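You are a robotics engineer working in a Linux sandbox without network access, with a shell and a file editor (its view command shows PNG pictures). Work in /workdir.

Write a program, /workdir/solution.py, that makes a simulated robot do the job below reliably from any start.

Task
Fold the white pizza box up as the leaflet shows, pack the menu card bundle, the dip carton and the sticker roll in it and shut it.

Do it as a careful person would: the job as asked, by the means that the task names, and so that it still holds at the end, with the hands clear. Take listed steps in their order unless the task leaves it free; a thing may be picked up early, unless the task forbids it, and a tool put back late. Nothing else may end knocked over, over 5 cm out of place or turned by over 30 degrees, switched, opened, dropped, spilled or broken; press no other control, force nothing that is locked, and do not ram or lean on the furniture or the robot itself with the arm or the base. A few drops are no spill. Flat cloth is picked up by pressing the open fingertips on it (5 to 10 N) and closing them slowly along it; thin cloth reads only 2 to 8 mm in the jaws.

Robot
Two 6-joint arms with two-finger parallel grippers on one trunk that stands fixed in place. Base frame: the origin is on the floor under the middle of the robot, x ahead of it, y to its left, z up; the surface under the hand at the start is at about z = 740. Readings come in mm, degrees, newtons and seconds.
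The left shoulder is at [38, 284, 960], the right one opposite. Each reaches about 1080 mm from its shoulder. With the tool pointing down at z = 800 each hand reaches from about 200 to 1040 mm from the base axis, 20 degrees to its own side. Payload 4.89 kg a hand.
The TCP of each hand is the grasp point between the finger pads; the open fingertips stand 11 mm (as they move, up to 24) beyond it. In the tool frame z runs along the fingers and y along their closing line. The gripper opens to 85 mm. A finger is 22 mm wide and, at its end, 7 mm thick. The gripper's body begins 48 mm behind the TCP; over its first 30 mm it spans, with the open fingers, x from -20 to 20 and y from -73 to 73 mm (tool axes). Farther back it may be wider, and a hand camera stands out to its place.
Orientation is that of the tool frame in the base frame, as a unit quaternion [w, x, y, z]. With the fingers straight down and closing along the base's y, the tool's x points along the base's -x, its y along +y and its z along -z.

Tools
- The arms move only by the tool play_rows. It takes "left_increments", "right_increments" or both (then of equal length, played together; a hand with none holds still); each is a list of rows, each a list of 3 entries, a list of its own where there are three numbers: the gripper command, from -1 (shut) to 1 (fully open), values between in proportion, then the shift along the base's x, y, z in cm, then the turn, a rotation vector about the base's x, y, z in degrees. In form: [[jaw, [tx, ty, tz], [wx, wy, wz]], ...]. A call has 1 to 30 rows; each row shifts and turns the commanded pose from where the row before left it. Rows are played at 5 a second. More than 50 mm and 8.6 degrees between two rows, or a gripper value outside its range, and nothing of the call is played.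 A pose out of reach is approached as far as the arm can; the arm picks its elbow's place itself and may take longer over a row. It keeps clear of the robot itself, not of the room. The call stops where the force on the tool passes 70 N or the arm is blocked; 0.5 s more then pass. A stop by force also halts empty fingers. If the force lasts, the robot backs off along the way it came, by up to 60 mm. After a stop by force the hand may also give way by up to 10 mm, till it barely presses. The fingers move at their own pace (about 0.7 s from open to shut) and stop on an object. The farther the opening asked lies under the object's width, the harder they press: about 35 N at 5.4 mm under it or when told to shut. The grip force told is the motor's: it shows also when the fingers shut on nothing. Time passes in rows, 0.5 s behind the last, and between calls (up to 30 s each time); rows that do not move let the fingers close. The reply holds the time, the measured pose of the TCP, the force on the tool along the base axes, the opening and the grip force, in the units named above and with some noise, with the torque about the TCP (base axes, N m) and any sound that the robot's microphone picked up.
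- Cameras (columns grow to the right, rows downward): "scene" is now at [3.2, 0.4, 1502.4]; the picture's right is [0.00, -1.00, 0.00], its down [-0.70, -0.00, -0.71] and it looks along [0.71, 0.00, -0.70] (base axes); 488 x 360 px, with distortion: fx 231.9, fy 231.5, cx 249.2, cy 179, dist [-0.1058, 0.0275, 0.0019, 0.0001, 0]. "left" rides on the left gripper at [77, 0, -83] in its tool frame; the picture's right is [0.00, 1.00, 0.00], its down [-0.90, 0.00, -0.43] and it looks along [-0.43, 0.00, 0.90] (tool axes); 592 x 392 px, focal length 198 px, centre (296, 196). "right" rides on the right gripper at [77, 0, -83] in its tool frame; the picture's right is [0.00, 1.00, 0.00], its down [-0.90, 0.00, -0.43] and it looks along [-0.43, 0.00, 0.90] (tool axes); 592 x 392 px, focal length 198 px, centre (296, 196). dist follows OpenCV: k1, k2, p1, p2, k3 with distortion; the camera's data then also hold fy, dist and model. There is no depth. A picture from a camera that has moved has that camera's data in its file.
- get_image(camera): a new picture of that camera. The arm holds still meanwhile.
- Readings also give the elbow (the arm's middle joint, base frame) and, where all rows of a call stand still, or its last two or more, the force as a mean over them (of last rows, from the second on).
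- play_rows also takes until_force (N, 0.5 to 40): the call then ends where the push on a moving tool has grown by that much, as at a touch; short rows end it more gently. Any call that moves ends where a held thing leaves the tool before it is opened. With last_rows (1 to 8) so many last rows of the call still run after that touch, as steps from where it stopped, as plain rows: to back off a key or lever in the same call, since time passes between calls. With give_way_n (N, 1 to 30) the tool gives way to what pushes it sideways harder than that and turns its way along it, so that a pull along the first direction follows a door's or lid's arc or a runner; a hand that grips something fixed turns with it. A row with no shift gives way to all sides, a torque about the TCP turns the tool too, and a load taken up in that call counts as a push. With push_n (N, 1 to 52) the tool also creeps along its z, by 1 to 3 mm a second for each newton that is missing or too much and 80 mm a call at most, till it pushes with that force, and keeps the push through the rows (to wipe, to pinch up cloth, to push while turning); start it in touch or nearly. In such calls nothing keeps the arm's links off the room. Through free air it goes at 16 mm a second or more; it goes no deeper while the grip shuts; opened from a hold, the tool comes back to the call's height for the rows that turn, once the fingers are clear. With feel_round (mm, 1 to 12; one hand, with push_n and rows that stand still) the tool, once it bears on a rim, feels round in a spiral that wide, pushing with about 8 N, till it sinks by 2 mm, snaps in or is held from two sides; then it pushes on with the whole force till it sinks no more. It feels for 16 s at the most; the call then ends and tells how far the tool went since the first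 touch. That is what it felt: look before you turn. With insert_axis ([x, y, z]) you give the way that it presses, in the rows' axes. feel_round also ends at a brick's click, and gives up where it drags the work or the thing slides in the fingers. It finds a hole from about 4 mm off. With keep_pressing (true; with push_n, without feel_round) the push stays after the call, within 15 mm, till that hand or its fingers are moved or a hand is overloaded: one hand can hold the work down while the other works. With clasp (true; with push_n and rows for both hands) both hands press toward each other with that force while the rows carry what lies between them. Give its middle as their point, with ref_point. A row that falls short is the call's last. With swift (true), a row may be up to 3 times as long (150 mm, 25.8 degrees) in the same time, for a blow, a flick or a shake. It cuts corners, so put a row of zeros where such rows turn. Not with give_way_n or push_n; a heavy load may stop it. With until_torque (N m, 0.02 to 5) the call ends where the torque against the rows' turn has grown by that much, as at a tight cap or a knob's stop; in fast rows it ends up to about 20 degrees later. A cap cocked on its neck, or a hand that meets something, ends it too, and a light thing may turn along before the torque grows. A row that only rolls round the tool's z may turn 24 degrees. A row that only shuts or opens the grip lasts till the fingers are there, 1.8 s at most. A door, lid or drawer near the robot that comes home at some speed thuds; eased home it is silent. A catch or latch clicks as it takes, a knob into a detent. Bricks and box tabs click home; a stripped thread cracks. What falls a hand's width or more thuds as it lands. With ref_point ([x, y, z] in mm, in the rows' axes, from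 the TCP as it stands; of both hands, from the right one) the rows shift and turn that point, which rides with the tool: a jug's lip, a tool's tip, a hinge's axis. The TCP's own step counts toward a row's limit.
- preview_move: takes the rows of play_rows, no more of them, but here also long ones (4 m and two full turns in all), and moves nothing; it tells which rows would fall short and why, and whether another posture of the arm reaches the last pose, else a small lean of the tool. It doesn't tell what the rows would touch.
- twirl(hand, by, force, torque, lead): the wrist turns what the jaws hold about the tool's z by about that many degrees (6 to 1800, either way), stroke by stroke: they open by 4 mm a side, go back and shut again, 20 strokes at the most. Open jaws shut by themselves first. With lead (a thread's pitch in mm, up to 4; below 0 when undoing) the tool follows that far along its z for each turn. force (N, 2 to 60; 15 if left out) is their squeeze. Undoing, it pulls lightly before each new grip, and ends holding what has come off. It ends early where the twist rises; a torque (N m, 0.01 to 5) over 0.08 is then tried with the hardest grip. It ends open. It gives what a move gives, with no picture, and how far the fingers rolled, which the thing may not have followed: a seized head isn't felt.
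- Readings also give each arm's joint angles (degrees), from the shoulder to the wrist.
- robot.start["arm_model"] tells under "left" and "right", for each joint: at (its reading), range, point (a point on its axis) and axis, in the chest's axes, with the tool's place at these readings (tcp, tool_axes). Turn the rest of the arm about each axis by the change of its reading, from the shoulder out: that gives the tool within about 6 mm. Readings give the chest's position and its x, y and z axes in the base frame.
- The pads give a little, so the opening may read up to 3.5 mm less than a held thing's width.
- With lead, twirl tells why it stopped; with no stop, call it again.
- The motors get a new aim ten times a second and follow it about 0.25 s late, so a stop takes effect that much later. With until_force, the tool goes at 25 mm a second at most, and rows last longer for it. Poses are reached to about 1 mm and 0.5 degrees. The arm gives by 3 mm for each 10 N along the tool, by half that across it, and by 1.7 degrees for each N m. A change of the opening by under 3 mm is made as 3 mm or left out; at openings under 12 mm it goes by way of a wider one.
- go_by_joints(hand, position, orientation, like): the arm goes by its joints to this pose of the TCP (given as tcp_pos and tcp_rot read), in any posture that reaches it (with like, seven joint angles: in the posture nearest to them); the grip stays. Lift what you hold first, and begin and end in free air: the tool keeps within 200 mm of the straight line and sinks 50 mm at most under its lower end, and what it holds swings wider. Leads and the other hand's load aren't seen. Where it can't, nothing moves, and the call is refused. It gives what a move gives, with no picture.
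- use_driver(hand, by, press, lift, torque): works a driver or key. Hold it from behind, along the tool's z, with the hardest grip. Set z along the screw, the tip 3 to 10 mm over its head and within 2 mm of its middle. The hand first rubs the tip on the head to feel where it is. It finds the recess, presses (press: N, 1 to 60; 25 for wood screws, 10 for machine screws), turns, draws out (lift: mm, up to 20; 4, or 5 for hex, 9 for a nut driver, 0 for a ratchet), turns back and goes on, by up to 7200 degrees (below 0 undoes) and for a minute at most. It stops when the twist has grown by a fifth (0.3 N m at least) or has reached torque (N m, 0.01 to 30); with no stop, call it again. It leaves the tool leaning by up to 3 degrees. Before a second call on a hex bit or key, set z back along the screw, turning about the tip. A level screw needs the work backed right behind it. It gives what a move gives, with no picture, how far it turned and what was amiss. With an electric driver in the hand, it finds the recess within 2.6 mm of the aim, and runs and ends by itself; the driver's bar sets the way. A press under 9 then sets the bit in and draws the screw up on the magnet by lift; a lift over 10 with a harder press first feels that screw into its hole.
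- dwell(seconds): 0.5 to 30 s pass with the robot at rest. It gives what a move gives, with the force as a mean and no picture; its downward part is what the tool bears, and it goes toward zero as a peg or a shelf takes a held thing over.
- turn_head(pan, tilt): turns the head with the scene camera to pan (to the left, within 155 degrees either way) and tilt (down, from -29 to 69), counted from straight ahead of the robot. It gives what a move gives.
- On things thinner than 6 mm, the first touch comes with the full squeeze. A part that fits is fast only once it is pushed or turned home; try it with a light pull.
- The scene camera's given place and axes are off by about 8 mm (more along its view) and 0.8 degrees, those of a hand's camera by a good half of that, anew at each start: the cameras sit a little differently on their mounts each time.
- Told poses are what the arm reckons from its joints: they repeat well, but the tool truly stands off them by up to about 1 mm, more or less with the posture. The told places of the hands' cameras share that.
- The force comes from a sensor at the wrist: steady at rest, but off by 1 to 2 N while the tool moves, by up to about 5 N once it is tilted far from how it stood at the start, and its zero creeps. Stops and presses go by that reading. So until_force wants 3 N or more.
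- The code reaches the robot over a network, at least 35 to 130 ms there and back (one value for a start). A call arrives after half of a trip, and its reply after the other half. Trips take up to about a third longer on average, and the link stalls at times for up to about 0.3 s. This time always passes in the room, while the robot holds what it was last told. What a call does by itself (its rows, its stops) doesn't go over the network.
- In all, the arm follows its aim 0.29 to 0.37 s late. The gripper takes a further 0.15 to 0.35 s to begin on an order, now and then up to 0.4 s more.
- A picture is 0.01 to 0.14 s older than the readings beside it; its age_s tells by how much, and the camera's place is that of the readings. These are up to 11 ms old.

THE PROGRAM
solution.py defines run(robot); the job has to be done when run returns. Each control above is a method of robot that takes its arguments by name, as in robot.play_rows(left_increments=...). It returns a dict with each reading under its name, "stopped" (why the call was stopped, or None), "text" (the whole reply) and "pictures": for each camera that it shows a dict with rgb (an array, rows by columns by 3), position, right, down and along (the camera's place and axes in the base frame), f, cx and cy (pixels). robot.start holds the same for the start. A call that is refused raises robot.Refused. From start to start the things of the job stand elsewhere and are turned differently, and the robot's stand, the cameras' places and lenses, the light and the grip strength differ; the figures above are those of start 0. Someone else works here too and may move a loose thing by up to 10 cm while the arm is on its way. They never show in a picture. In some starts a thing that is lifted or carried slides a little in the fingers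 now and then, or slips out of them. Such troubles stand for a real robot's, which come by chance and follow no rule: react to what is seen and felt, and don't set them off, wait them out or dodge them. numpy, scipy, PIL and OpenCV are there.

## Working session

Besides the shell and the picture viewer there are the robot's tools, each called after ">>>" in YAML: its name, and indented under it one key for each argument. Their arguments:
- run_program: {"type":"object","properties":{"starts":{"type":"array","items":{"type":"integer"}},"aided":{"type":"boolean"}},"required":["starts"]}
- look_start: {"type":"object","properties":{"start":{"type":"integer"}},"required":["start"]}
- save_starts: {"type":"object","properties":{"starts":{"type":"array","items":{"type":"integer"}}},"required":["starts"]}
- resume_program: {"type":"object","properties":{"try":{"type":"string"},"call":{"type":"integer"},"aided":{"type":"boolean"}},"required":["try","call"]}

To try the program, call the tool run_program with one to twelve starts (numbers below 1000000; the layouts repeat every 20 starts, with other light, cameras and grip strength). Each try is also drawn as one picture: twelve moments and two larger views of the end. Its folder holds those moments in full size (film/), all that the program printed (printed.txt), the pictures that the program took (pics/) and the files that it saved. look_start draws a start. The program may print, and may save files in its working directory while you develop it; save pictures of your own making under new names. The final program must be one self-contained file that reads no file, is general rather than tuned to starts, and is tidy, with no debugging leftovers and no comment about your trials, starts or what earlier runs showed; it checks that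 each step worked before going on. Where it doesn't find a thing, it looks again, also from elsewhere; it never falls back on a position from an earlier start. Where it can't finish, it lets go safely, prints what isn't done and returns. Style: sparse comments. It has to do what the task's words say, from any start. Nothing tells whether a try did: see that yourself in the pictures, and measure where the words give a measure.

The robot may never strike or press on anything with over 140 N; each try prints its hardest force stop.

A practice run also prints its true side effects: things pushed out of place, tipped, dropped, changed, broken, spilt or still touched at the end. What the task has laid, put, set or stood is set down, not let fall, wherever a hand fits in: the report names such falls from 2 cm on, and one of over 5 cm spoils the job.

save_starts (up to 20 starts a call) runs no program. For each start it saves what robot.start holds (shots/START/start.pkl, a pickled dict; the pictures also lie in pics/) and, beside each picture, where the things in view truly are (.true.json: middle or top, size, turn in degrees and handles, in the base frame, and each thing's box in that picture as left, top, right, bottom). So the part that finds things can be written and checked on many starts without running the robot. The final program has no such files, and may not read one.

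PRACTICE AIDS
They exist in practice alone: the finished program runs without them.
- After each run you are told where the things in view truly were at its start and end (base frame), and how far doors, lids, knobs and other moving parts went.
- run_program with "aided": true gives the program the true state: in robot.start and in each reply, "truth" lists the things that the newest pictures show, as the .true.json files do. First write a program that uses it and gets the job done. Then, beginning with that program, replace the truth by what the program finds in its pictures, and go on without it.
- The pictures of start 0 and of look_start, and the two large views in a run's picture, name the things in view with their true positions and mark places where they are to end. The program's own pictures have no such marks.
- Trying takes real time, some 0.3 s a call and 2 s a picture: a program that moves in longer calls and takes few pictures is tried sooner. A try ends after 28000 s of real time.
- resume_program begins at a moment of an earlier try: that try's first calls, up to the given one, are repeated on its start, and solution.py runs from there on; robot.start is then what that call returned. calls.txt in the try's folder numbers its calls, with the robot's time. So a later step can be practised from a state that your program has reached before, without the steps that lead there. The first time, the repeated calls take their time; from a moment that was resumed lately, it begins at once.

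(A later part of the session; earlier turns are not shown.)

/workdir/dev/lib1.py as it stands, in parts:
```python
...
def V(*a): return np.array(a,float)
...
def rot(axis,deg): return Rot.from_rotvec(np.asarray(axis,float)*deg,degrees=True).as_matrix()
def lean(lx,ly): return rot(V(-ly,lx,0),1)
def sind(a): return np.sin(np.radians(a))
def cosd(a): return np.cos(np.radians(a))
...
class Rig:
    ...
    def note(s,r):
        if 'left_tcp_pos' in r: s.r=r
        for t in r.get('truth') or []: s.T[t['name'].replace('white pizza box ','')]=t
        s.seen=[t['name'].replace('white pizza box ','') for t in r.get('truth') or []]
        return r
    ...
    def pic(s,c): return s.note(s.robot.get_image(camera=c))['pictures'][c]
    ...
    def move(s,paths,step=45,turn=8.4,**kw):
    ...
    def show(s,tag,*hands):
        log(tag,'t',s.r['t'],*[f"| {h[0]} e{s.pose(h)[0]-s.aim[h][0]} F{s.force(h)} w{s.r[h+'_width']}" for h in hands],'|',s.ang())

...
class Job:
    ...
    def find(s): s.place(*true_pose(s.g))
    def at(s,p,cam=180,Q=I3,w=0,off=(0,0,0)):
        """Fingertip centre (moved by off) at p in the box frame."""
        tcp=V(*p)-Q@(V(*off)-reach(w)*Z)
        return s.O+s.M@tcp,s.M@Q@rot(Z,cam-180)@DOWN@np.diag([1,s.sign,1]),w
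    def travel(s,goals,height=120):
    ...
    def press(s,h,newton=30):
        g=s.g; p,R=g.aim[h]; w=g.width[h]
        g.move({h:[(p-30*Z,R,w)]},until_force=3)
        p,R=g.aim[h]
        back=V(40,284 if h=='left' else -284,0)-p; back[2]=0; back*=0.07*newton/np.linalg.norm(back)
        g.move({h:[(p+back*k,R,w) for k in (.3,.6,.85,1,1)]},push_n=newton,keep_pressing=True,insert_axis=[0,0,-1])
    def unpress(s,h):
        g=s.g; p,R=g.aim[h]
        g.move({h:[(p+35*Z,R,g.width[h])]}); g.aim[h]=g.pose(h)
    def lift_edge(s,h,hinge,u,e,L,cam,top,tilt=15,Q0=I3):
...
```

```bash
cd /workdir && cat dev/lib1.py && cat dev/e3.py && cat dev/last && ls runs
```

```text
import numpy as np, cv2, time, pickle, builtins
from scipy.spatial.transform import Rotation as Rot
np.set_printoptions(precision=1,suppress=True,linewidth=200)
def log(*a):
    with open('log.txt','a') as f: builtins.print(*a,file=f)
HANDS=('left','right')
DOWN=np.diag([-1.,1,-1])
def V(*a): return np.array(a,float)
X,Y,Z=np.eye(3)
I3=np.eye(3)
def rot(axis,deg): return Rot.from_rotvec(np.asarray(axis,float)*deg,degrees=True).as_matrix()
def lean(lx,ly): return rot(V(-ly,lx,0),1)
def sind(a): return np.sin(np.radians(a))
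def cosd(a): return np.cos(np.radians(a))
def reach(w): return float(np.interp(w,[0,21,43,64,85],[24.5,24.6,22.8,18.6,11.5]))

class Rig:
    def __init__(s,robot):
        s.robot=robot; s.r=robot.start
        s.width={h:float(min(85,s.r[h+'_width'])) for h in HANDS}
        s.aim={h:s.pose(h) for h in HANDS}
        s.T={}; s.seen=[]; s.note(s.r)
    def note(s,r):
        if 'left_tcp_pos' in r: s.r=r
        for t in r.get('truth') or []: s.T[t['name'].replace('white pizza box ','')]=t
        s.seen=[t['name'].replace('white pizza box ','') for t in r.get('truth') or []]
        return r
    def pose(s,h):
        q=s.r[h+'_tcp_rot']
        return np.array(s.r[h+'_tcp_pos'],float),Rot.from_quat([*q[1:],q[0]]).as_matrix()
    def force(s,h): return np.array(s.r[h+'_force'])
    def pic(s,c): return s.note(s.robot.get_image(camera=c))['pictures'][c]
    def steps(s,h,path,step,turn):
        (p0,R0),out=s.aim[h],[]
        for p,R,w in path:
            v=Rot.from_matrix(R@R0.T).as_rotvec(degrees=True)
            n=int(max(1,np.ceil(np.linalg.norm(p-p0)/step-1e-6),np.ceil(np.linalg.norm(v)/turn-1e-6)))
            out+=[(p0+(p-p0)*k/n,rot(v,k/n)@R0,w) for k in range(1,n+1)]
            p0,R0=p,R
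        return out
    def move(s,paths,step=45,turn=8.4,**kw):
        todo={h:s.steps(h,p,step,turn) for h,p in paths.items()}
        n=max(map(len,todo.values()))
        todo={h:t+t[-1:]*(n-len(t)) for h,t in todo.items()}
        while n>0:
            rows={}
            for h,t in todo.items():
                rows[h+'_increments']=out=[]
                p0,R0=s.aim[h]
                for p,R,w in t[:30]:
                    out.append([w/42.5-1,((p-p0)/10).tolist(),Rot.from_matrix(R@R0.T).as_rotvec(degrees=True).tolist()])
                    p0,R0,s.width[h]=p,R,w
                s.aim[h]=(p0,R0)
            r=s.note(s.robot.play_rows(**rows,**kw))
            extra=[l for l in r['text'].split('\n') if not l.startswith(('left_','right_','t:','chest','head','left joints','right joints','stopped'))]
            if extra: log('  >>',extra)
            if r['stopped']:
                if 'until_force' not in kw: log('STOP',r['stopped'][:120])
                for h in todo: s.aim[h]=s.pose(h)
                if 'held thing' in r['stopped']:
                    k=int(r['stopped'].split('row ')[1].split()[0])
                    return s.move({h:t[max(k-2,0):] for h,t in todo.items()},step,turn,**kw)
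                return r['stopped']
            todo={h:t[30:] for h,t in todo.items()}; n-=30
        return None
    def ang(s):
        b=s.T.get('white pizza box')
        if not b: return ''
        return ' '.join(['box',*[str(int(v)) for v in b['centre']],str(b['yaw']),str(b['tilt'])]+[(''.join(w[0] for w in n.split()) if n!='lid' else n)+'=%.0f'%s.T[n]['now'] for n in sorted(s.seen) if abs(s.T[n].get('now',0))>0.6])
    def show(s,tag,*hands):
        log(tag,'t',s.r['t'],*[f"| {h[0]} e{s.pose(h)[0]-s.aim[h][0]} F{s.force(h)} w{s.r[h+'_width']}" for h in hands],'|',s.ang())

def true_pose(g):
    T=g.T; c=V(*T['white pizza box']['centre'][:2]); a=np.radians(T['white pizza box']['yaw'])
    M={'left side':(-86.5,0),'right side':(86.5,0),'front wall':(0,-91.5),'back wall':(0,91.5)}
    if abs(T['back wall']['now'])<1: M.update({'lid':(0,144.5),'lid flap':(0,317.7)})
    P=[(M[n],T[n]['pivot'][:2]) for n in M if n in g.seen]+[((0,0),c)]
    m,p=np.array([q[0] for q in P],float),np.array([q[1] for q in P],float)
    dm,dp=m-m.mean(0),p-p.mean(0)
    if len(P)>2: a=np.arctan2((dm[:,0]*dp[:,1]-dm[:,1]*dp[:,0]).sum(),(dm*dp).sum())
    R=np.array([[np.cos(a),-np.sin(a)],[np.sin(a),np.cos(a)]])
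    return (*(p.mean(0)-R@m.mean(0)),np.degrees(a))

class Job:
    def __init__(s,robot):
        s.g=Rig(robot); s.table=740.
        s.place(*true_pose(s.g))
    def place(s,x,y,yaw):
        s.O=V(x,y,s.table); s.M=rot(Z,yaw); s.sign=1 if cosd(yaw)>0 else -1
        s.M[:,0]*=s.sign
        s.L,s.F=HANDS[::s.sign]
    def find(s): s.place(*true_pose(s.g))
    def at(s,p,cam=180,Q=I3,w=0,off=(0,0,0)):
        """Fingertip centre (moved by off) at p in the box frame."""
        tcp=V(*p)-Q@(V(*off)-reach(w)*Z)
        return s.O+s.M@tcp,s.M@Q@rot(Z,cam-180)@DOWN@np.diag([1,s.sign,1]),w
    def travel(s,goals,height=120):
        paths={}
        for h,(p,R,w) in goals.items():
            p0,R0=s.g.aim[h]; z=s.table+25+height
            a0,a1=[np.degrees(np.arctan2(-r[1,0],-r[0,0])) for r in (R0,R)]
            t0,t1=[Rot.from_matrix(r@(rot(Z,a)@DOWN).T).as_rotvec(degrees=True) for r,a in ((R0,a0),(R,a1))]
            u,v=V(*p0[:2],max(z,p0[2])),V(*p[:2],max(z,p[2]))
            n=int(max(1,np.ceil(np.linalg.norm(v-u)/45),np.ceil((abs(a1-a0)+np.linalg.norm(t1-t0))/8.4)))
            path=[(u,R0,s.g.width[h])] if u[2]>p0[2] else []
            path+=[(u+(v-u)*k,rot(t0+(t1-t0)*k,1)@rot(Z,a0+(a1-a0)*k)@DOWN,w) for k in np.arange(1,n+1)/n]
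            paths[h]=path+[(p,R,w)]
        return s.g.move(paths)
    def press(s,h,newton=30):
        g=s.g; p,R=g.aim[h]; w=g.width[h]
        g.move({h:[(p-30*Z,R,w)]},until_force=3)
        p,R=g.aim[h]
        back=V(40,284 if h=='left' else -284,0)-p; back[2]=0; back*=0.07*newton/np.linalg.norm(back)
        g.move({h:[(p+back*k,R,w) for k in (.3,.6,.85,1,1)]},push_n=newton,keep_pressing=True,insert_axis=[0,0,-1])
    def unpress(s,h):
        g=s.g; p,R=g.aim[h]
        g.move({h:[(p+35*Z,R,g.width[h])]}); g.aim[h]=g.pose(h)
    def lift_edge(s,h,hinge,u,e,L,cam,top,tilt=15,Q0=I3):
        w=30; hinge=V(*hinge,1.5)
        a_off,b_off=-11*u+18.5*e,-11*u-18.5*e
        def Q(yaw,roll,t): return rot(np.cross(e,-u),yaw)@rot(np.cross(Z,u),t)@rot(np.cross(e,Z),roll)
        def C(a,r=L): return hinge+(r*cosd(a)+1.5*sind(a))*u+(r*sind(a)-1.5*cosd(a))*Z
        def rise(z): return np.degrees(np.arcsin(z/L))
        s.travel({h:s.at(C(0,L+7)+18*e+12*Z,cam,Q(6,0,0),w,a_off)})
        path=[s.at(C(0,L+4)+18*e,cam,Q(6,0,0),w,a_off)]*2
        path+=[s.at(C(0)+18*e-6*u,cam,Q(6,0,0),w,a_off)]*2
        path+=[s.at(C(rise(z))+18*e-6*u,cam,Q(6,z*1.4,0),w,a_off) for z in (3.5,7,10)]
        path+=[s.at(C(rise(10))+18*e-6*u,cam,Q(0,14,0),w,a_off),s.at(C(rise(10))-18*e-7*u,cam,Q(-6,14,0),w,b_off+8.5*Z)]
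        for z,roll,t,d in ((.34,7,.25,7),(.5,0,.5,6),(.64,0,.75,5),(.77,0,1,4),(.87,0,1,3)):
            path+=[s.at(C(rise(z*L))-18*e-d*u,cam,Q(-6 if roll else 0,roll,t*tilt),w,b_off+8.5*Z)]
        s.g.move({h:path}); s.g.show('lifted',h)
        def W(a): return s.at(C(a,L-10),cam,Q(0,0,np.clip(100-a,0,tilt)),w,-11*u)
        s.g.move({h:[W(a) for a in np.linspace(70,top,int((top-70)/12)+2)]+[W(top)]}); s.g.show('top',h)
        s.g.move({h:[W(a) for a in np.linspace(top,95,5)[1:]]+[s.at(C(80,L+15),cam,I3,w,-11*u)]}); s.g.show('off',h)
    def ear(s,h,side,end,wall=70,top=165):
        d=V(side*cosd(wall),0,sind(wall)); n=V(-side*sind(wall),0,cosd(wall)); base=V(side*86.5,end*88.2,1.5)
        def P(b,r=36,hgt=30):
            t=end*Y*cosd(b)+n*sind(b); out=end*Y*sind(b)-n*cosd(b)
            c=base+hgt*d+r*t+1.5*out
            o=out*[1,1,0]; o/=np.linalg.norm(o)
            return s.at(c+o*(11*abs(o[0])+9*abs(o[1])),180)
        p=P(-40); s.travel({h:p})
        s.g.move({h:[P(b) for b in np.linspace(-25,top,14)]+[P(top)]}); s.g.show('ear',h)
        q=P(top-25)
        s.g.move({h:[q,(q[0]+60*Z,*q[1:])]}); s.g.show('off',h)
def run(robot):
    j=Job(robot); g=j.g
    j.travel({j.L:j.at((0,55,15),180,lean(0,15)),j.F:j.at((-150,-60,150),180,w=30)})
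    j.press(j.L); g.show('hold',j.L)
    g.pic(j.F)
    for side in (-1,1):
        j.find()
        j.lift_edge(j.F,(side*86.5,-25),side*X,Y,53.5,180,141)
        g.pic(j.F)
    j.unpress(j.L)
    j.travel({j.L:j.at((0,200,15),90,lean(0,15))}); j.press(j.L); g.pic(j.L)
    for side,end in ((1,-1),(1,1),(-1,1),(-1,-1)):
        j.find()
        j.ear(j.F,side,end)
    j.travel({j.F:j.at((0,-150,120),270,w=30)})
    g.pic(j.F); g.pic(j.L); g.show('end')
#!/bin/bash
d=$(ls -d /workdir/runs/* | tail -1); echo $d; cat $(find $d -name log.txt) | cut -c1-260
002_start3
003_start3
004_start3
005_start3
006_start3
007_start3
008_start3
009_start3
010_start3
011_start3
012_start3
013_start16
```

View /workdir/start0/pics/000_scene.png

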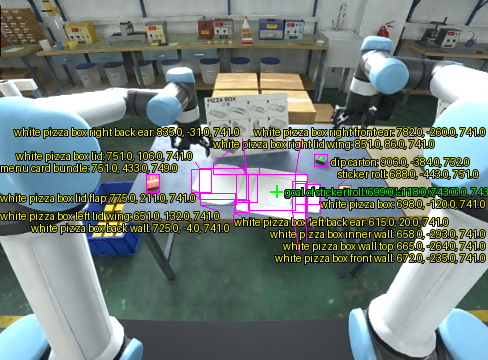

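```bash
cd /workdir && dev/last; ls -R runs/013_start16 | head -60; cat shots/16/pics/000_scene.true.json | head -c 5000
```

```text
/workdir/runs/013_start16
hold t 5.8 | l e[ 2.  -0.4 -1.1] F[-1.9 -0.8 30. ] w0.0 | box 656 1 741 2.0 0
lifted t 12.2 | r e[-1.8 -0.5 -0.2] F[-4.6 -1.3 -0.2] w30.4 | box 659 2 741 3.0 0 ls=58
top t 14.8 | r e[-0.8  0.5  2.2] F[-2.2  1.1  4.4] w30.9 | box 659 2 741 3.0 0 ls=134
off t 17.5 | r e[-0.   0.4 -0.2] F[ 0.3  0.6 -0.2] w30.4 | box 659 2 741 3.0 0 ls=68
lifted t 24.5 | r e[-0.4  0.8  0.2] F[ 0.2 -0.5  0. ] w30.4 | box 658 2 741 3.0 0 ls=68
top t 27.1 | r e[-0.2  0.7  0.2] F[ 0.6  0.4 -0.3] w30.4 | box 658 2 741 3.0 0 ls=68
off t 28.8 | r e[-0.3  0.8  0.5] F[ 0.4 -0.4 -0.9] w30.4 | box 658 2 741 3.0 0 ls=68
ear t 43.3 | r e[-0.7  0.6  0. ] F[ 0.1 -0.1 -0.2] w0.0 | box 657 2 742 3.0 0
off t 44.6 | r e[-0.6  1.1  0.4] F[ 0.  -0.2 -1.1] w0.0 | box 657 2 742 3.0 0
ear t 50.9 | r e[-0.8  0.7  0.4] F[ 0.4  0.  -0.2] w0.0 | box 657 2 742 3.0 0 ls=68
off t 52.3 | r e[-1.4  0.7  0.8] F[ 0.4 -0.4 -1.2] w0.0 | box 657 2 742 3.0 0 ls=68
ear t 58.6 | r e[-0.9  1.4  1.2] F[ 0.9  0.8 -0.1] w0.0 | box 657 2 742 3.0 0 bw=-1 lbe=156 ls=61 lid=1
off t 60.0 | r e[-1.1  1.4  1.2] F[-0.2 -0.2 -0.6] w0.0 | box 657 2 742 3.0 0 bw=-1 lbe=80 ls=60
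ear t 66.3 | r e[-0.3  1.   1.2] F[ 0.6 -0.8  0.9] w0.0 | box 657 2 742 3.0 0 lbe=80 lfe=157 ls=62 rbe=1
off t 67.6 | r e[-0.8  1.1  0.7] F[ 1.   0.  -0.6] w0.0 | box 657 2 742 3.0 0 lbe=80 lfe=81 ls=61 rbe=1
end t 71.0 | box 657 2 742 3.0 0 lbe=80 lfe=81 rbe=1
runs/013_start16:
calls.txt
film
film.png
log.txt
pics
printed.txt
solution.py

runs/013_start16/film:
00_0s.png
01_6s.png
02_12s.png
03_18s.png
04_24s.png
05_30s.png
06_35s.png
07_43s.png
08_51s.png
09_59s.png
10_66s.png
11_71s.png

runs/013_start16/pics:
000_left.json
000_left.png
000_right.json
000_right.png
000_scene.json
000_scene.png
005_right.json
005_right.png
012_right.json
012_right.png
018_right.json
018_right.png
025_left.json
025_left.png
043_right.json
043_right.png
044_left.json
044_left.png
{"time_s": 0.0, "things": [{"name": "white pizza box", "centre": [656.0, 1.0, 741.0], "size": [173.0, 183.0, 3.0], "yaw": 2.0, "tilt": 0, "foot_top_z": [740.0, 743.0], "box": [235, 165, 279, 196]}, {"name": "menu card bundle", "centre": [650.0, 486.0, 749.0], "size": [90.0, 54.0, 18.0], "yaw": 155.0, "tilt": 0, "foot_top_z": [740.0, 758.0], "box": [135, 166, 159, 185]}, {"name": "white pizza box inside", "top": [656.0, 3.0, 743.0], "size": [146.0, 146.0], "yaw": 2.0}, {"name": "dip carton", "centre": [657.0, -266.0, 752.0], "size": [50.0, 50.0, 24.0], "yaw": 23.0, "tilt": 0, "foot_top_z": [740.0, 764.0], "box": [311, 174, 328, 188]}, {"name": "sticker roll", "centre": [626.0, -421.0, 751.0], "size": [52.0, 52.0, 22.0], "yaw": 28.0, "tilt": 0, "foot_top_z": [740.0, 762.0], "box": [350, 182, 364, 194]}, {"name": "white pizza box inner wall", "centre": [663.0, -176.0, 741.0], "handles": [[663.0, -194.0, 741.0]], "moves": "turns", "axis": [-1.0, -0.04, 0.0], "pivot": [662.0, -150.0, 741.0], "now": -0.0, "shut_open":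 [90.0, 0.0], "box": [290, 166, 306, 196]}, {"name": "white pizza box left lid wing", "centre": [545.0, 232.0, 741.0], "handles": [[528.0, 244.0, 741.0]], "moves": "turns", "axis": [-0.04, 1.0, 0.0], "pivot": [565.0, 230.0, 741.0], "now": 0.0, "shut_open": [90.0, 0.0], "box": [182, 194, 220, 204]}, {"name": "white pizza box left back ear", "centre": [539.0, 115.0, 741.0], "handles": [[548.0, 138.0, 741.0]], "moves": "turns", "axis": [1.0, 0.04, 0.0], "pivot": [539.0, 85.0, 741.0], "now": 0.0, "shut_open": [90.0, 0.0], "box": [220, 196, 235, 206]}, {"name": "white pizza box lid", "centre": [647.0, 232.0, 741.0], "moves": "turns", "axis": [1.0, 0.04, 0.0], "pivot": [651.0, 146.0, 741.0], "now": 0.0, "shut_open": [90.0, 0.0], "box": [180, 165, 225, 195]}, {"name": "white pizza box wall top", "centre": [661.0, -147.0, 741.0], "moves": "turns", "axis": [-1.0, -0.04, 0.0], "pivot": [661.0, -143.0, 741.0], "now": -0.0, "shut_open": [90.0, 0.0], "box": [288, 166, 295, 196]}, {"name": "white pizza box back wall", "centre": [652.0, 120.0, 741.0], "moves": "turns", "axis": [1.0, 0.04, 0.0], "pivot": [653.0, 93.0, 741.0], "now": -0.0, "shut_open": [90.0, 0.0], "box": [222, 165, 236, 196]}, {"name": "white pizza box front wall", "centre": [660.0, -117.0, 741.0], "moves": "turns", "axis": [-1.0, -0.04, 0.0], "pivot": [659.0, -90.0, 741.0], "now": -0.0, "shut_open": [90.0, 0.0], "box": [277, 165, 293, 197]}, {"name": "white pizza box lid flap", "centre": [643.0, 341.0, 741.0], "handles": [[643.0, 356.0, 741.0]], "moves": "turns", "axis": [1.0, 0.04, 0.0], "pivot": [644.0, 319.0, 741.0], "now": 0.0, "shut_open": [90.0, 0.0], "box": [171, 166, 188, 194]}, {"name": "white pizza box left front ear", "centre": [547.0, -120.0, 741.0], "handles": [[559.0, -143.0, 741.0]], "moves": "turns", "axis":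 [-1.0, -0.04, 0.0], "pivot": [546.0, -91.0, 741.0], "now": -0.0, "shut_open": [90.0, 0.0], "box": [279, 197, 295, 207]}, {"name": "white pizza box right lid wing", "centre": [750.0, 240.0, 741.0], "handles": [[766.0, 253.0, 741.0]], "moves": "turns", "axis": [0.04, -1.0, 0.0], "pivot": [729.0, 236.0, 741.0], "now": 0.0, "shut_open": [90.0, 0.0], "box": [189, 159, 224, 166]}, {"name": "white pizza box left side", "centre": [543.0, -3.0, 741.0], "moves": "turns", "axis": [-0.04, 1.0, 0.0], "pivot": [570.0, -2.0, 741.0], "now": 0.0, "shut_open": [90.0, 0.0], "box": [235, 195, 280, 207]}]}
```

```bash
cd /workdir && cat tmp/mont.py; python3 tmp/mont.py tmp/m.png 2 1.3 runs/013_start16/pics/012_right.png runs/013_start16/pics/018_right.png runs/013_start16/pics/043_right.png runs/013_start16/pics/044_left.png; cat runs/013_start16/calls.txt | head -30; ls shots/16/pics
```

```text
import sys, cv2, numpy as np
def mont(files, out, cols, scale=1.0):
    ims=[cv2.imread(f) for f in files]
    ims=[cv2.resize(i,None,fx=scale,fy=scale,interpolation=cv2.INTER_CUBIC if scale>1 else cv2.INTER_AREA) for i in ims]
    h=max(i.shape[0] for i in ims); w=max(i.shape[1] for i in ims)
    rows=(len(ims)+cols-1)//cols
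    M=np.zeros((rows*h,cols*w,3),np.uint8)
    for k,(i,f) in enumerate(zip(ims,files)):
        M[(k//cols)*h:(k//cols)*h+i.shape[0],(k%cols)*w:(k%cols)*w+i.shape[1]]=i
        cv2.putText(M,'/'.join(f.split('/')[-3:])[-34:],((k%cols)*w+3,(k//cols)*h+12),0,0.4,(0,255,255),1)
    cv2.imwrite(out,M)
if __name__=='__main__':
    mont(sys.argv[4:],sys.argv[1],int(sys.argv[2]),float(sys.argv[3]))
1 2.6 s play_rows
2 4.1 s play_rows
3 5.8 s play_rows
4 5.9 s get_image
5 7.7 s play_rows
6 12.2 s play_rows
7 14.8 s play_rows
8 17.5 s play_rows
9 17.6 s get_image
10 20.8 s play_rows
11 24.5 s play_rows
12 27.1 s play_rows
13 28.8 s play_rows
14 28.9 s get_image
15 29.9 s play_rows
16 34.0 s play_rows
17 35.5 s play_rows
18 37.2 s play_rows
19 37.4 s get_image
20 39.5 s play_rows
21 43.3 s play_rows
22 44.6 s play_rows
23 47.2 s play_rows
24 50.9 s play_rows
25 52.3 s play_rows
26 54.9 s play_rows
27 58.6 s play_rows
28 60.0 s play_rows
29 62.5 s play_rows
30 66.3 s play_rows
000_left.json
000_left.png
000_left.true.json
000_right.json
000_right.png
000_right.true.json
000_scene.json
000_scene.png
000_scene.true.json
```

View /workdir/tmp/m.png

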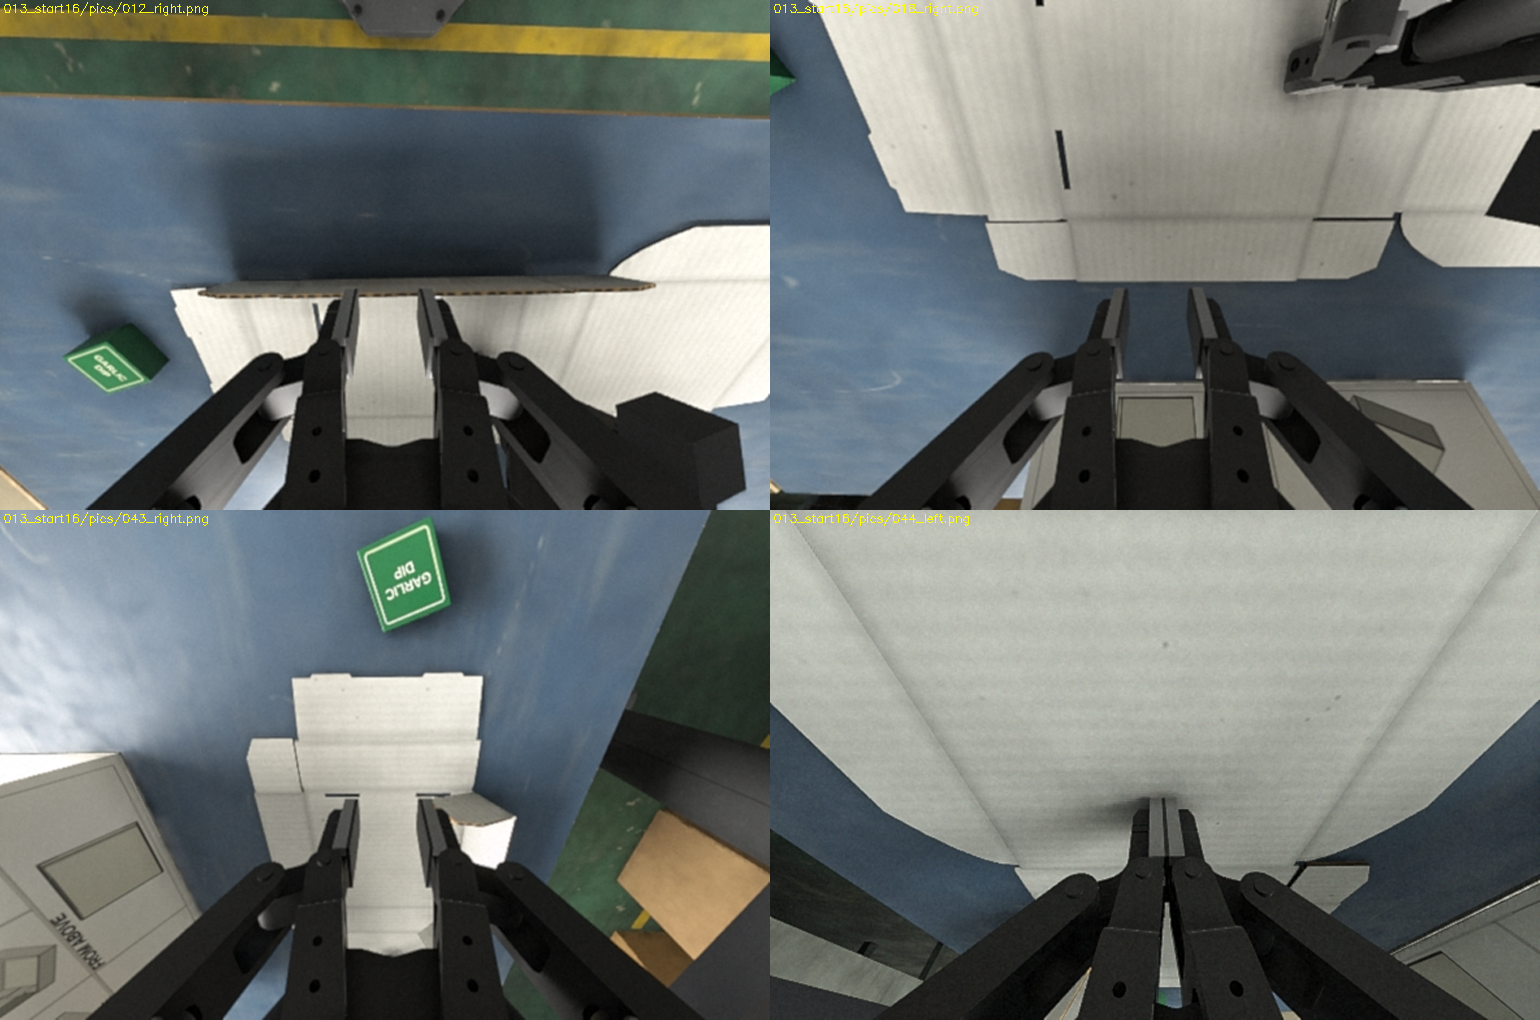

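View /workdir/runs/013_start16/film.png

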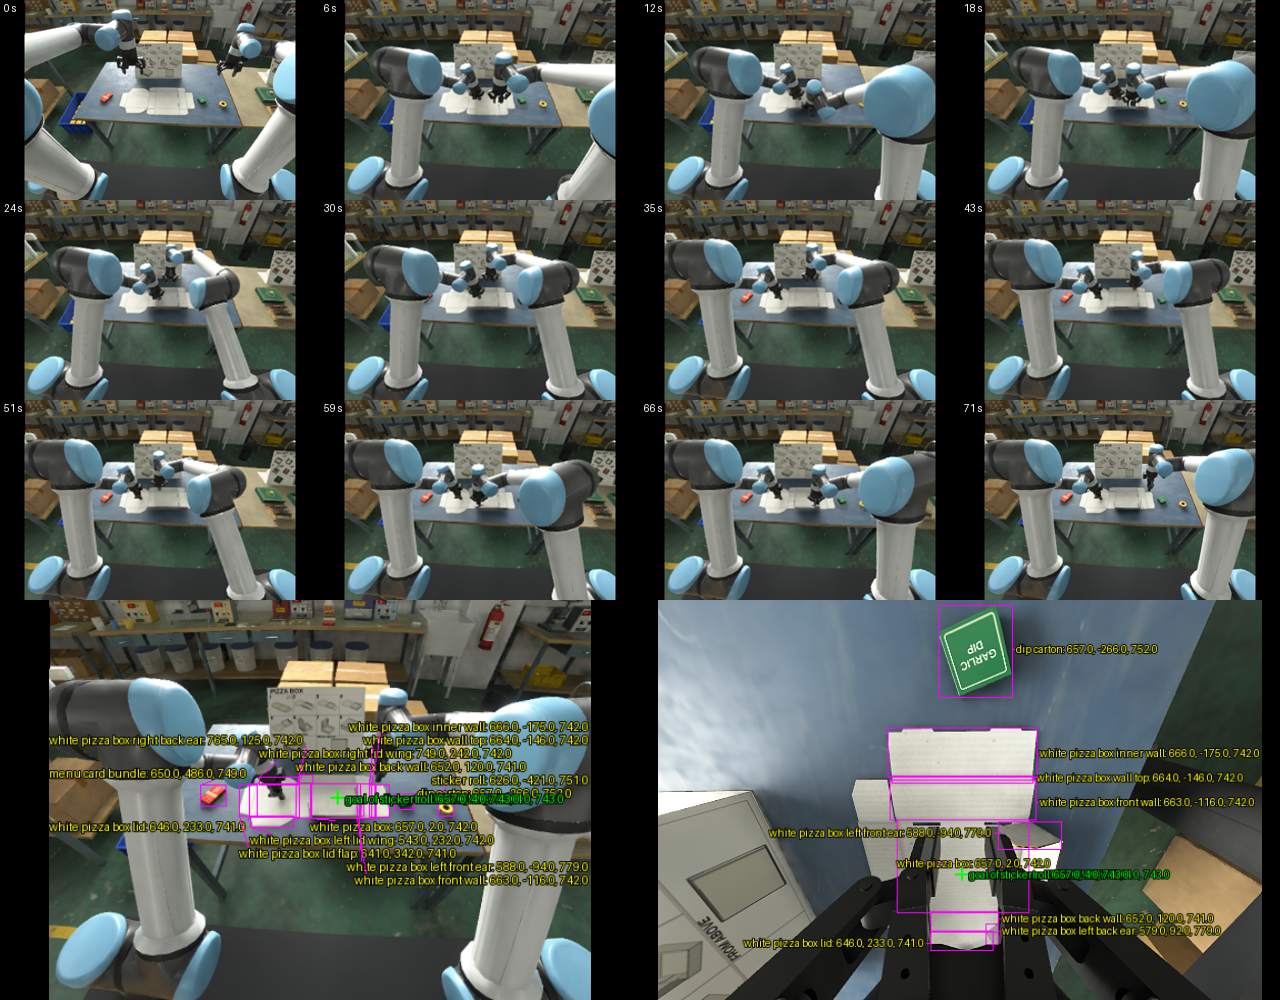

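```bash
cd /workdir && cp dev/lib1.py dev/lib2.py && python3 - <<'E'
s=open('dev/lib2.py').read()
a=s.index("    def lift_edge")
s=s[:a]+'''    def lift_edge(s,h,hinge,u,e,L,cam,tilt=15,bite=6,upto=.87):
        w=30; hinge=V(*hinge,1.5)
        a_off,b_off=-11*u+18.5*e,-11*u-18.5*e
        def Q(yaw,roll,t): return rot(np.cross(e,-u),yaw)@rot(np.cross(Z,u),t)@rot(np.cross(e,Z),roll)
        def C(a,r=L): return hinge+(r*cosd(a)+1.5*sind(a))*u+(r*sind(a)-1.5*cosd(a))*Z
        def rise(z): return np.degrees(np.arcsin(z/L))
        s.travel({h:s.at(C(0,L+7)+18*e+12*Z,cam,Q(6,3,0),w,a_off)})
        path=[s.at(C(0,L+4)+18*e-2*Z,cam,Q(6,3,0),w,a_off)]*2
        path+=[s.at(C(0)+18*e-bite*u-2*Z,cam,Q(6,3,0),w,a_off)]*2
        s.g.move({h:path}); s.g.show('bite',h)
        path=[s.at(C(rise(z))+18*e-bite*u,cam,Q(6,z*1.4,0),w,a_off) for z in (3.5,7,10)]
        path+=[s.at(C(rise(10))+18*e-bite*u,cam,Q(0,14,0),w,a_off),s.at(C(rise(10))-18*e-(bite+1)*u,cam,Q(-6,14,0),w,b_off+8.5*Z)]
        for z,roll,t,d in ((.34,7,.25,7),(.5,0,.5,6),(.64,0,.75,5),(.77,0,1,4),(.87,0,1,3)):
            if z<=upto: path+=[s.at(C(rise(z*L))-18*e-d*u,cam,Q(-6 if roll else 0,roll,t*tilt),w,b_off+8.5*Z)]
        s.g.move({h:path}); s.g.show('lifted',h)
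        return lambda a,r=L-10:s.at(C(a,r),cam,Q(0,0,np.clip(100-a,0,tilt)),w,-11*u)
    def fold(s,h,hinge,u,e,L,cam,top,hold=0):
        W=s.lift_edge(h,hinge,u,e,L,cam)
        s.g.move({h:[W(a) for a in np.linspace(70,top,int((top-70)/12)+2)]+[W(top)]}); s.g.show('top',h)
        if hold: s.g.note(s.g.robot.dwell(seconds=hold)); s.g.show('held',h)
        s.g.move({h:[W(a) for a in np.linspace(top,95,5)[1:]]+[W(80,L+15)]}); s.g.show('off',h)
    def ear(s,h,side,end,wall=70,top=165):
        d=V(side*cosd(wall),0,sind(wall)); n=V(-side*sind(wall),0,cosd(wall)); base=V(side*86.5,end*88.2,1.5)
        def P(b,r=42,hgt=13):
            t=end*Y*cosd(b)+n*sind(b); out=end*Y*sind(b)-n*cosd(b)
            c=base+hgt*d+r*t+1.5*out
            o=out*[1,1,0]; o/=np.linalg.norm(o)
            return s.at(c+o*(11*abs(o[0])+9*abs(o[1])),180)
        p=P(-45,36,30); s.travel({h:p})
        s.g.move({h:[P(b,42,np.interp(b,[0,90],[30,13])) for b in np.linspace(-25,top,14)]+[P(top)]}); s.g.show('ear',h)
        q=P(top-40)
        s.g.move({h:[q,(q[0]+60*Z,*q[1:])]}); s.g.show('off',h)
'''
open('dev/lib2.py','w').write(s)
E
cat > dev/e4.py <<'E'
def run(robot):
    j=Job(robot); g=j.g
    j.travel({j.L:j.at((0,55,15),180,lean(0,15)),j.F:j.at((-150,-60,150),180,w=30)})
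    j.press(j.L); g.show('hold',j.L)
    g.pic(j.F)
    for side in (-1,1):
        j.find()
        j.fold(j.F,(side*86.5,-25),side*X,Y,53.5,180,141,hold=20*(side<0))
        g.pic(j.F)
    j.unpress(j.L)
    j.travel({j.L:j.at((0,200,15),90,lean(0,15))}); j.press(j.L); g.pic(j.L)
    for side,end in ((1,-1),(1,1),(-1,1),(-1,-1)):
        j.find()
        j.ear(j.F,side,end)
    j.travel({j.F:j.at((0,-150,120),270,w=30)})
    g.pic(j.F); g.show('end'); g.pic('scene'); g.show('end')
E
cat dev/lib2.py dev/e4.py > solution.py
```

```text
(no output)
```

>>> run_program:
  starts: [16]
  aided: true

```text
start 16: the program ran to its end; ended at 93 s after 37 calls; force stops 0; side effects: pizza lid is still touched; picture: runs/014_start16/film.png
truly, at the start (base frame, mm): white pizza box middle [656.0, 1.0, 741.0], turned 2.0 degrees; menu card bundle middle [650.0, 486.0, 749.0], turned 155.0 degrees; white pizza box inside top [656.0, 3.0, 743.0], turned 2.0 degrees; dip carton middle [657.0, -266.0, 752.0], turned 23.0 degrees; sticker roll middle [626.0, -421.0, 751.0], turned 28.0 degrees; white pizza box inner wall middle [663.0, -176.0, 741.0], turned to -0.0 degrees (shut 90.0, open 0.0); white pizza box left lid wing middle [545.0, 232.0, 741.0], turned to 0.0 degrees (shut 90.0, open 0.0); white pizza box left back ear middle [539.0, 115.0, 741.0], turned to 0.0 degrees (shut 90.0, open 0.0); white pizza box lid middle [647.0, 232.0, 741.0], turned to 0.0 degrees (shut 90.0, open 0.0); white pizza box wall top middle [661.0, -147.0, 741.0], turned to -0.0 degrees (shut 90.0, open 0.0); white pizza box back wall middle [652.0, 120.0, 741.0], turned to -0.0 degrees (shut 90.0, open 0.0); white pizza box front wall middle [660.0, -117.0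, 741.0], turned to -0.0 degrees (shut 90.0, open 0.0); white pizza box lid flap middle [643.0, 341.0, 741.0], turned to 0.0 degrees (shut 90.0, open 0.0); white pizza box left front ear middle [547.0, -120.0, 741.0], turned to -0.0 degrees (shut 90.0, open 0.0); white pizza box right lid wing middle [750.0, 240.0, 741.0], turned to 0.0 degrees (shut 90.0, open 0.0); white pizza box left side middle [543.0, -3.0, 741.0], turned to 0.0 degrees (shut 90.0, open 0.0)
truly, at the end (base frame, mm): white pizza box middle [658.0, 3.0, 742.0], turned 3.0 degrees; menu card bundle middle [650.0, 486.0, 749.0], turned 155.0 degrees; white pizza box inside top [658.0, 5.0, 743.0], turned 3.0 degrees; dip carton middle [657.0, -266.0, 752.0], turned 23.0 degrees; sticker roll middle [626.0, -421.0, 751.0], turned 28.0 degrees; white pizza box lid middle [644.0, 234.0, 741.0], turned to 0.0 degrees (shut 90.0, open 0.0); white pizza box back wall middle [651.0, 121.0, 741.0], turned to -0.0 degrees (shut 90.0, open 0.0); white pizza box left lid wing middle [541.0, 231.0, 742.0], turned to 0.1 degrees (shut 90.0, open 0.0); white pizza box right lid wing middle [747.0, 243.0, 742.0], turned to 0.1 degrees (shut 90.0, open 0.0); white pizza box lid flap middle [638.0, 342.0, 741.0], turned to 0.0 degrees (shut 90.0, open 0.0); white pizza box wall top middle [667.0, -145.0, 742.0], turned to -0.0 degrees (shut 90.0, open 0.0); white pizza box inner wall middle [668.0, -174.0, 742.0], turned to -0.0 degrees (shut 90.0, open 0.0); white pizza box left back ear middle [538.0, 114.0, 742.0], turned to 0.1 degrees (shut 90.0, open 0.0); white pizza box front wall middle [665.0, -115.0, 742.0], turned to 0.0 degrees (shut 90.0, open 0.0); white pizza box right back ear middle [764.0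, 127.0, 742.0], turned to 0.0 degrees (shut 90.0, open 0.0); white pizza box right front ear middle [778.0, -108.0, 742.0], turned to 0.0 degrees (shut 90.0, open 0.0)
truly, parts that move: white pizza box inner wall turns from 90 (shut) to 0 (open) degrees: -0 at the start, -0 to -0 on the way, -0 at the end; white pizza box left lid wing turns from 90 (shut) to 0 (open) degrees: 0 at the start, 0 to 0.1 on the way, 0.1 at the end; white pizza box left back ear turns from 90 (shut) to 0 (open) degrees: 0 at the start, 0 to 0.1 on the way, 0.1 at the end; white pizza box lid turns from 90 (shut) to 0 (open) degrees: 0 at the start, 0 to 0 on the way, 0 at the end; white pizza box wall top turns from 90 (shut) to 0 (open) degrees: -0 at the start, -0 to -0 on the way, -0 at the end; white pizza box back wall turns from 90 (shut) to 0 (open) degrees: -0 at the start, -0 to -0 on the way, -0 at the end; white pizza box front wall turns from 90 (shut) to 0 (open) degrees: -0 at the start, -0 to -0 on the way, 0 at the end; white pizza box lid flap turns from 90 (shut) to 0 (open) degrees: 0 at the start, 0 to 0 on the way, 0 at the end
```

```bash
cd /workdir && dev/last
```

```text
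/workdir/runs/014_start16
hold t 5.8 | l e[ 2.  -0.4 -1.1] F[-1.9 -0.8 30. ] w0.0 | box 656 1 741 2.0 0
bite t 9.2 | r e[-1.3  1.   4. ] F[-6.5  0.4 10.6] w31.3 | box 656 1 741 2.0 0
lifted t 12.2 | r e[-0.   0.2  0.3] F[-0.2  0.   0.4] w30.4 | box 661 3 741 4.0 0
top t 14.7 | r e[-0.3  0.8  0.4] F[ 0.1 -0.2  0.2] w30.4 | box 661 3 741 4.0 0
held t 35.3 | r e[-0.4  0.8  0.5] F[-0.3 -0.3  0.3] w30.4 | box 660 3 741 4.0 0
off t 38.2 | r e[0.5 0.7 0.6] F[ 0.3 -0.8  0.3] w30.4 | box 660 3 741 4.0 0
bite t 43.0 | r e[2.3 0.5 4. ] F[5.1 0.1 6.2] w30.9 | box 660 3 741 4.0 0
lifted t 45.9 | r e[0.4 1.1 0.3] F[ 0.2 -0.1  0. ] w30.4 | box 658 3 741 3.0 0 rs=1
top t 48.5 | r e[0.5 1.5 0.4] F[0.5 0.2 0.2] w30.4 | box 658 3 741 3.0 0 rs=1
off t 50.4 | r e[1.  1.5 0.8] F[ 0.2 -0.4 -0.8] w30.4 | box 658 3 741 3.0 0 rs=1
ear t 64.8 | r e[0.2 1.1 0.3] F[ 0.3  0.3 -0.1] w0.0 | box 658 3 742 3.0 0 rs=1
off t 66.2 | r e[-0.   1.1  0. ] F[ 0.1  0.  -0.2] w0.0 | box 658 3 742 3.0 0 rs=1
ear t 72.5 | r e[ 0.3  1.2 -0.5] F[0.6 0.2 0.2] w0.0 | box 658 3 742 3.0 0 rs=1
off t 73.9 | r e[ 0.1  1.4 -0.5] F[ 0.7  0.6 -0.3] w0.0 | box 658 3 742 3.0 0 rs=1
ear t 80.2 | r e[-0.   1.4 -0. ] F[ 0.5  0.1 -0.1] w0.0 | box 658 3 742 3.0 0 rs=1
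off t 81.7 | r e[ 0.3  1.3 -0.6] F[-0.5  0.1 -0.6] w0.0 | box 658 3 742 3.0 0 rs=1
ear t 88.0 | r e[ 0.7  1.8 -0.3] F[ 0.9 -0.7  0.3] w0.0 | box 658 3 742 3.0 0
off t 89.3 | r e[ 0.   1.1 -0.8] F[ 0.1  0.  -0.2] w0.0 | box 658 3 742 3.0 0
end t 92.7 | box 658 3 742 3.0 0
end t 92.7 | box 658 3 742 3.0 0
```

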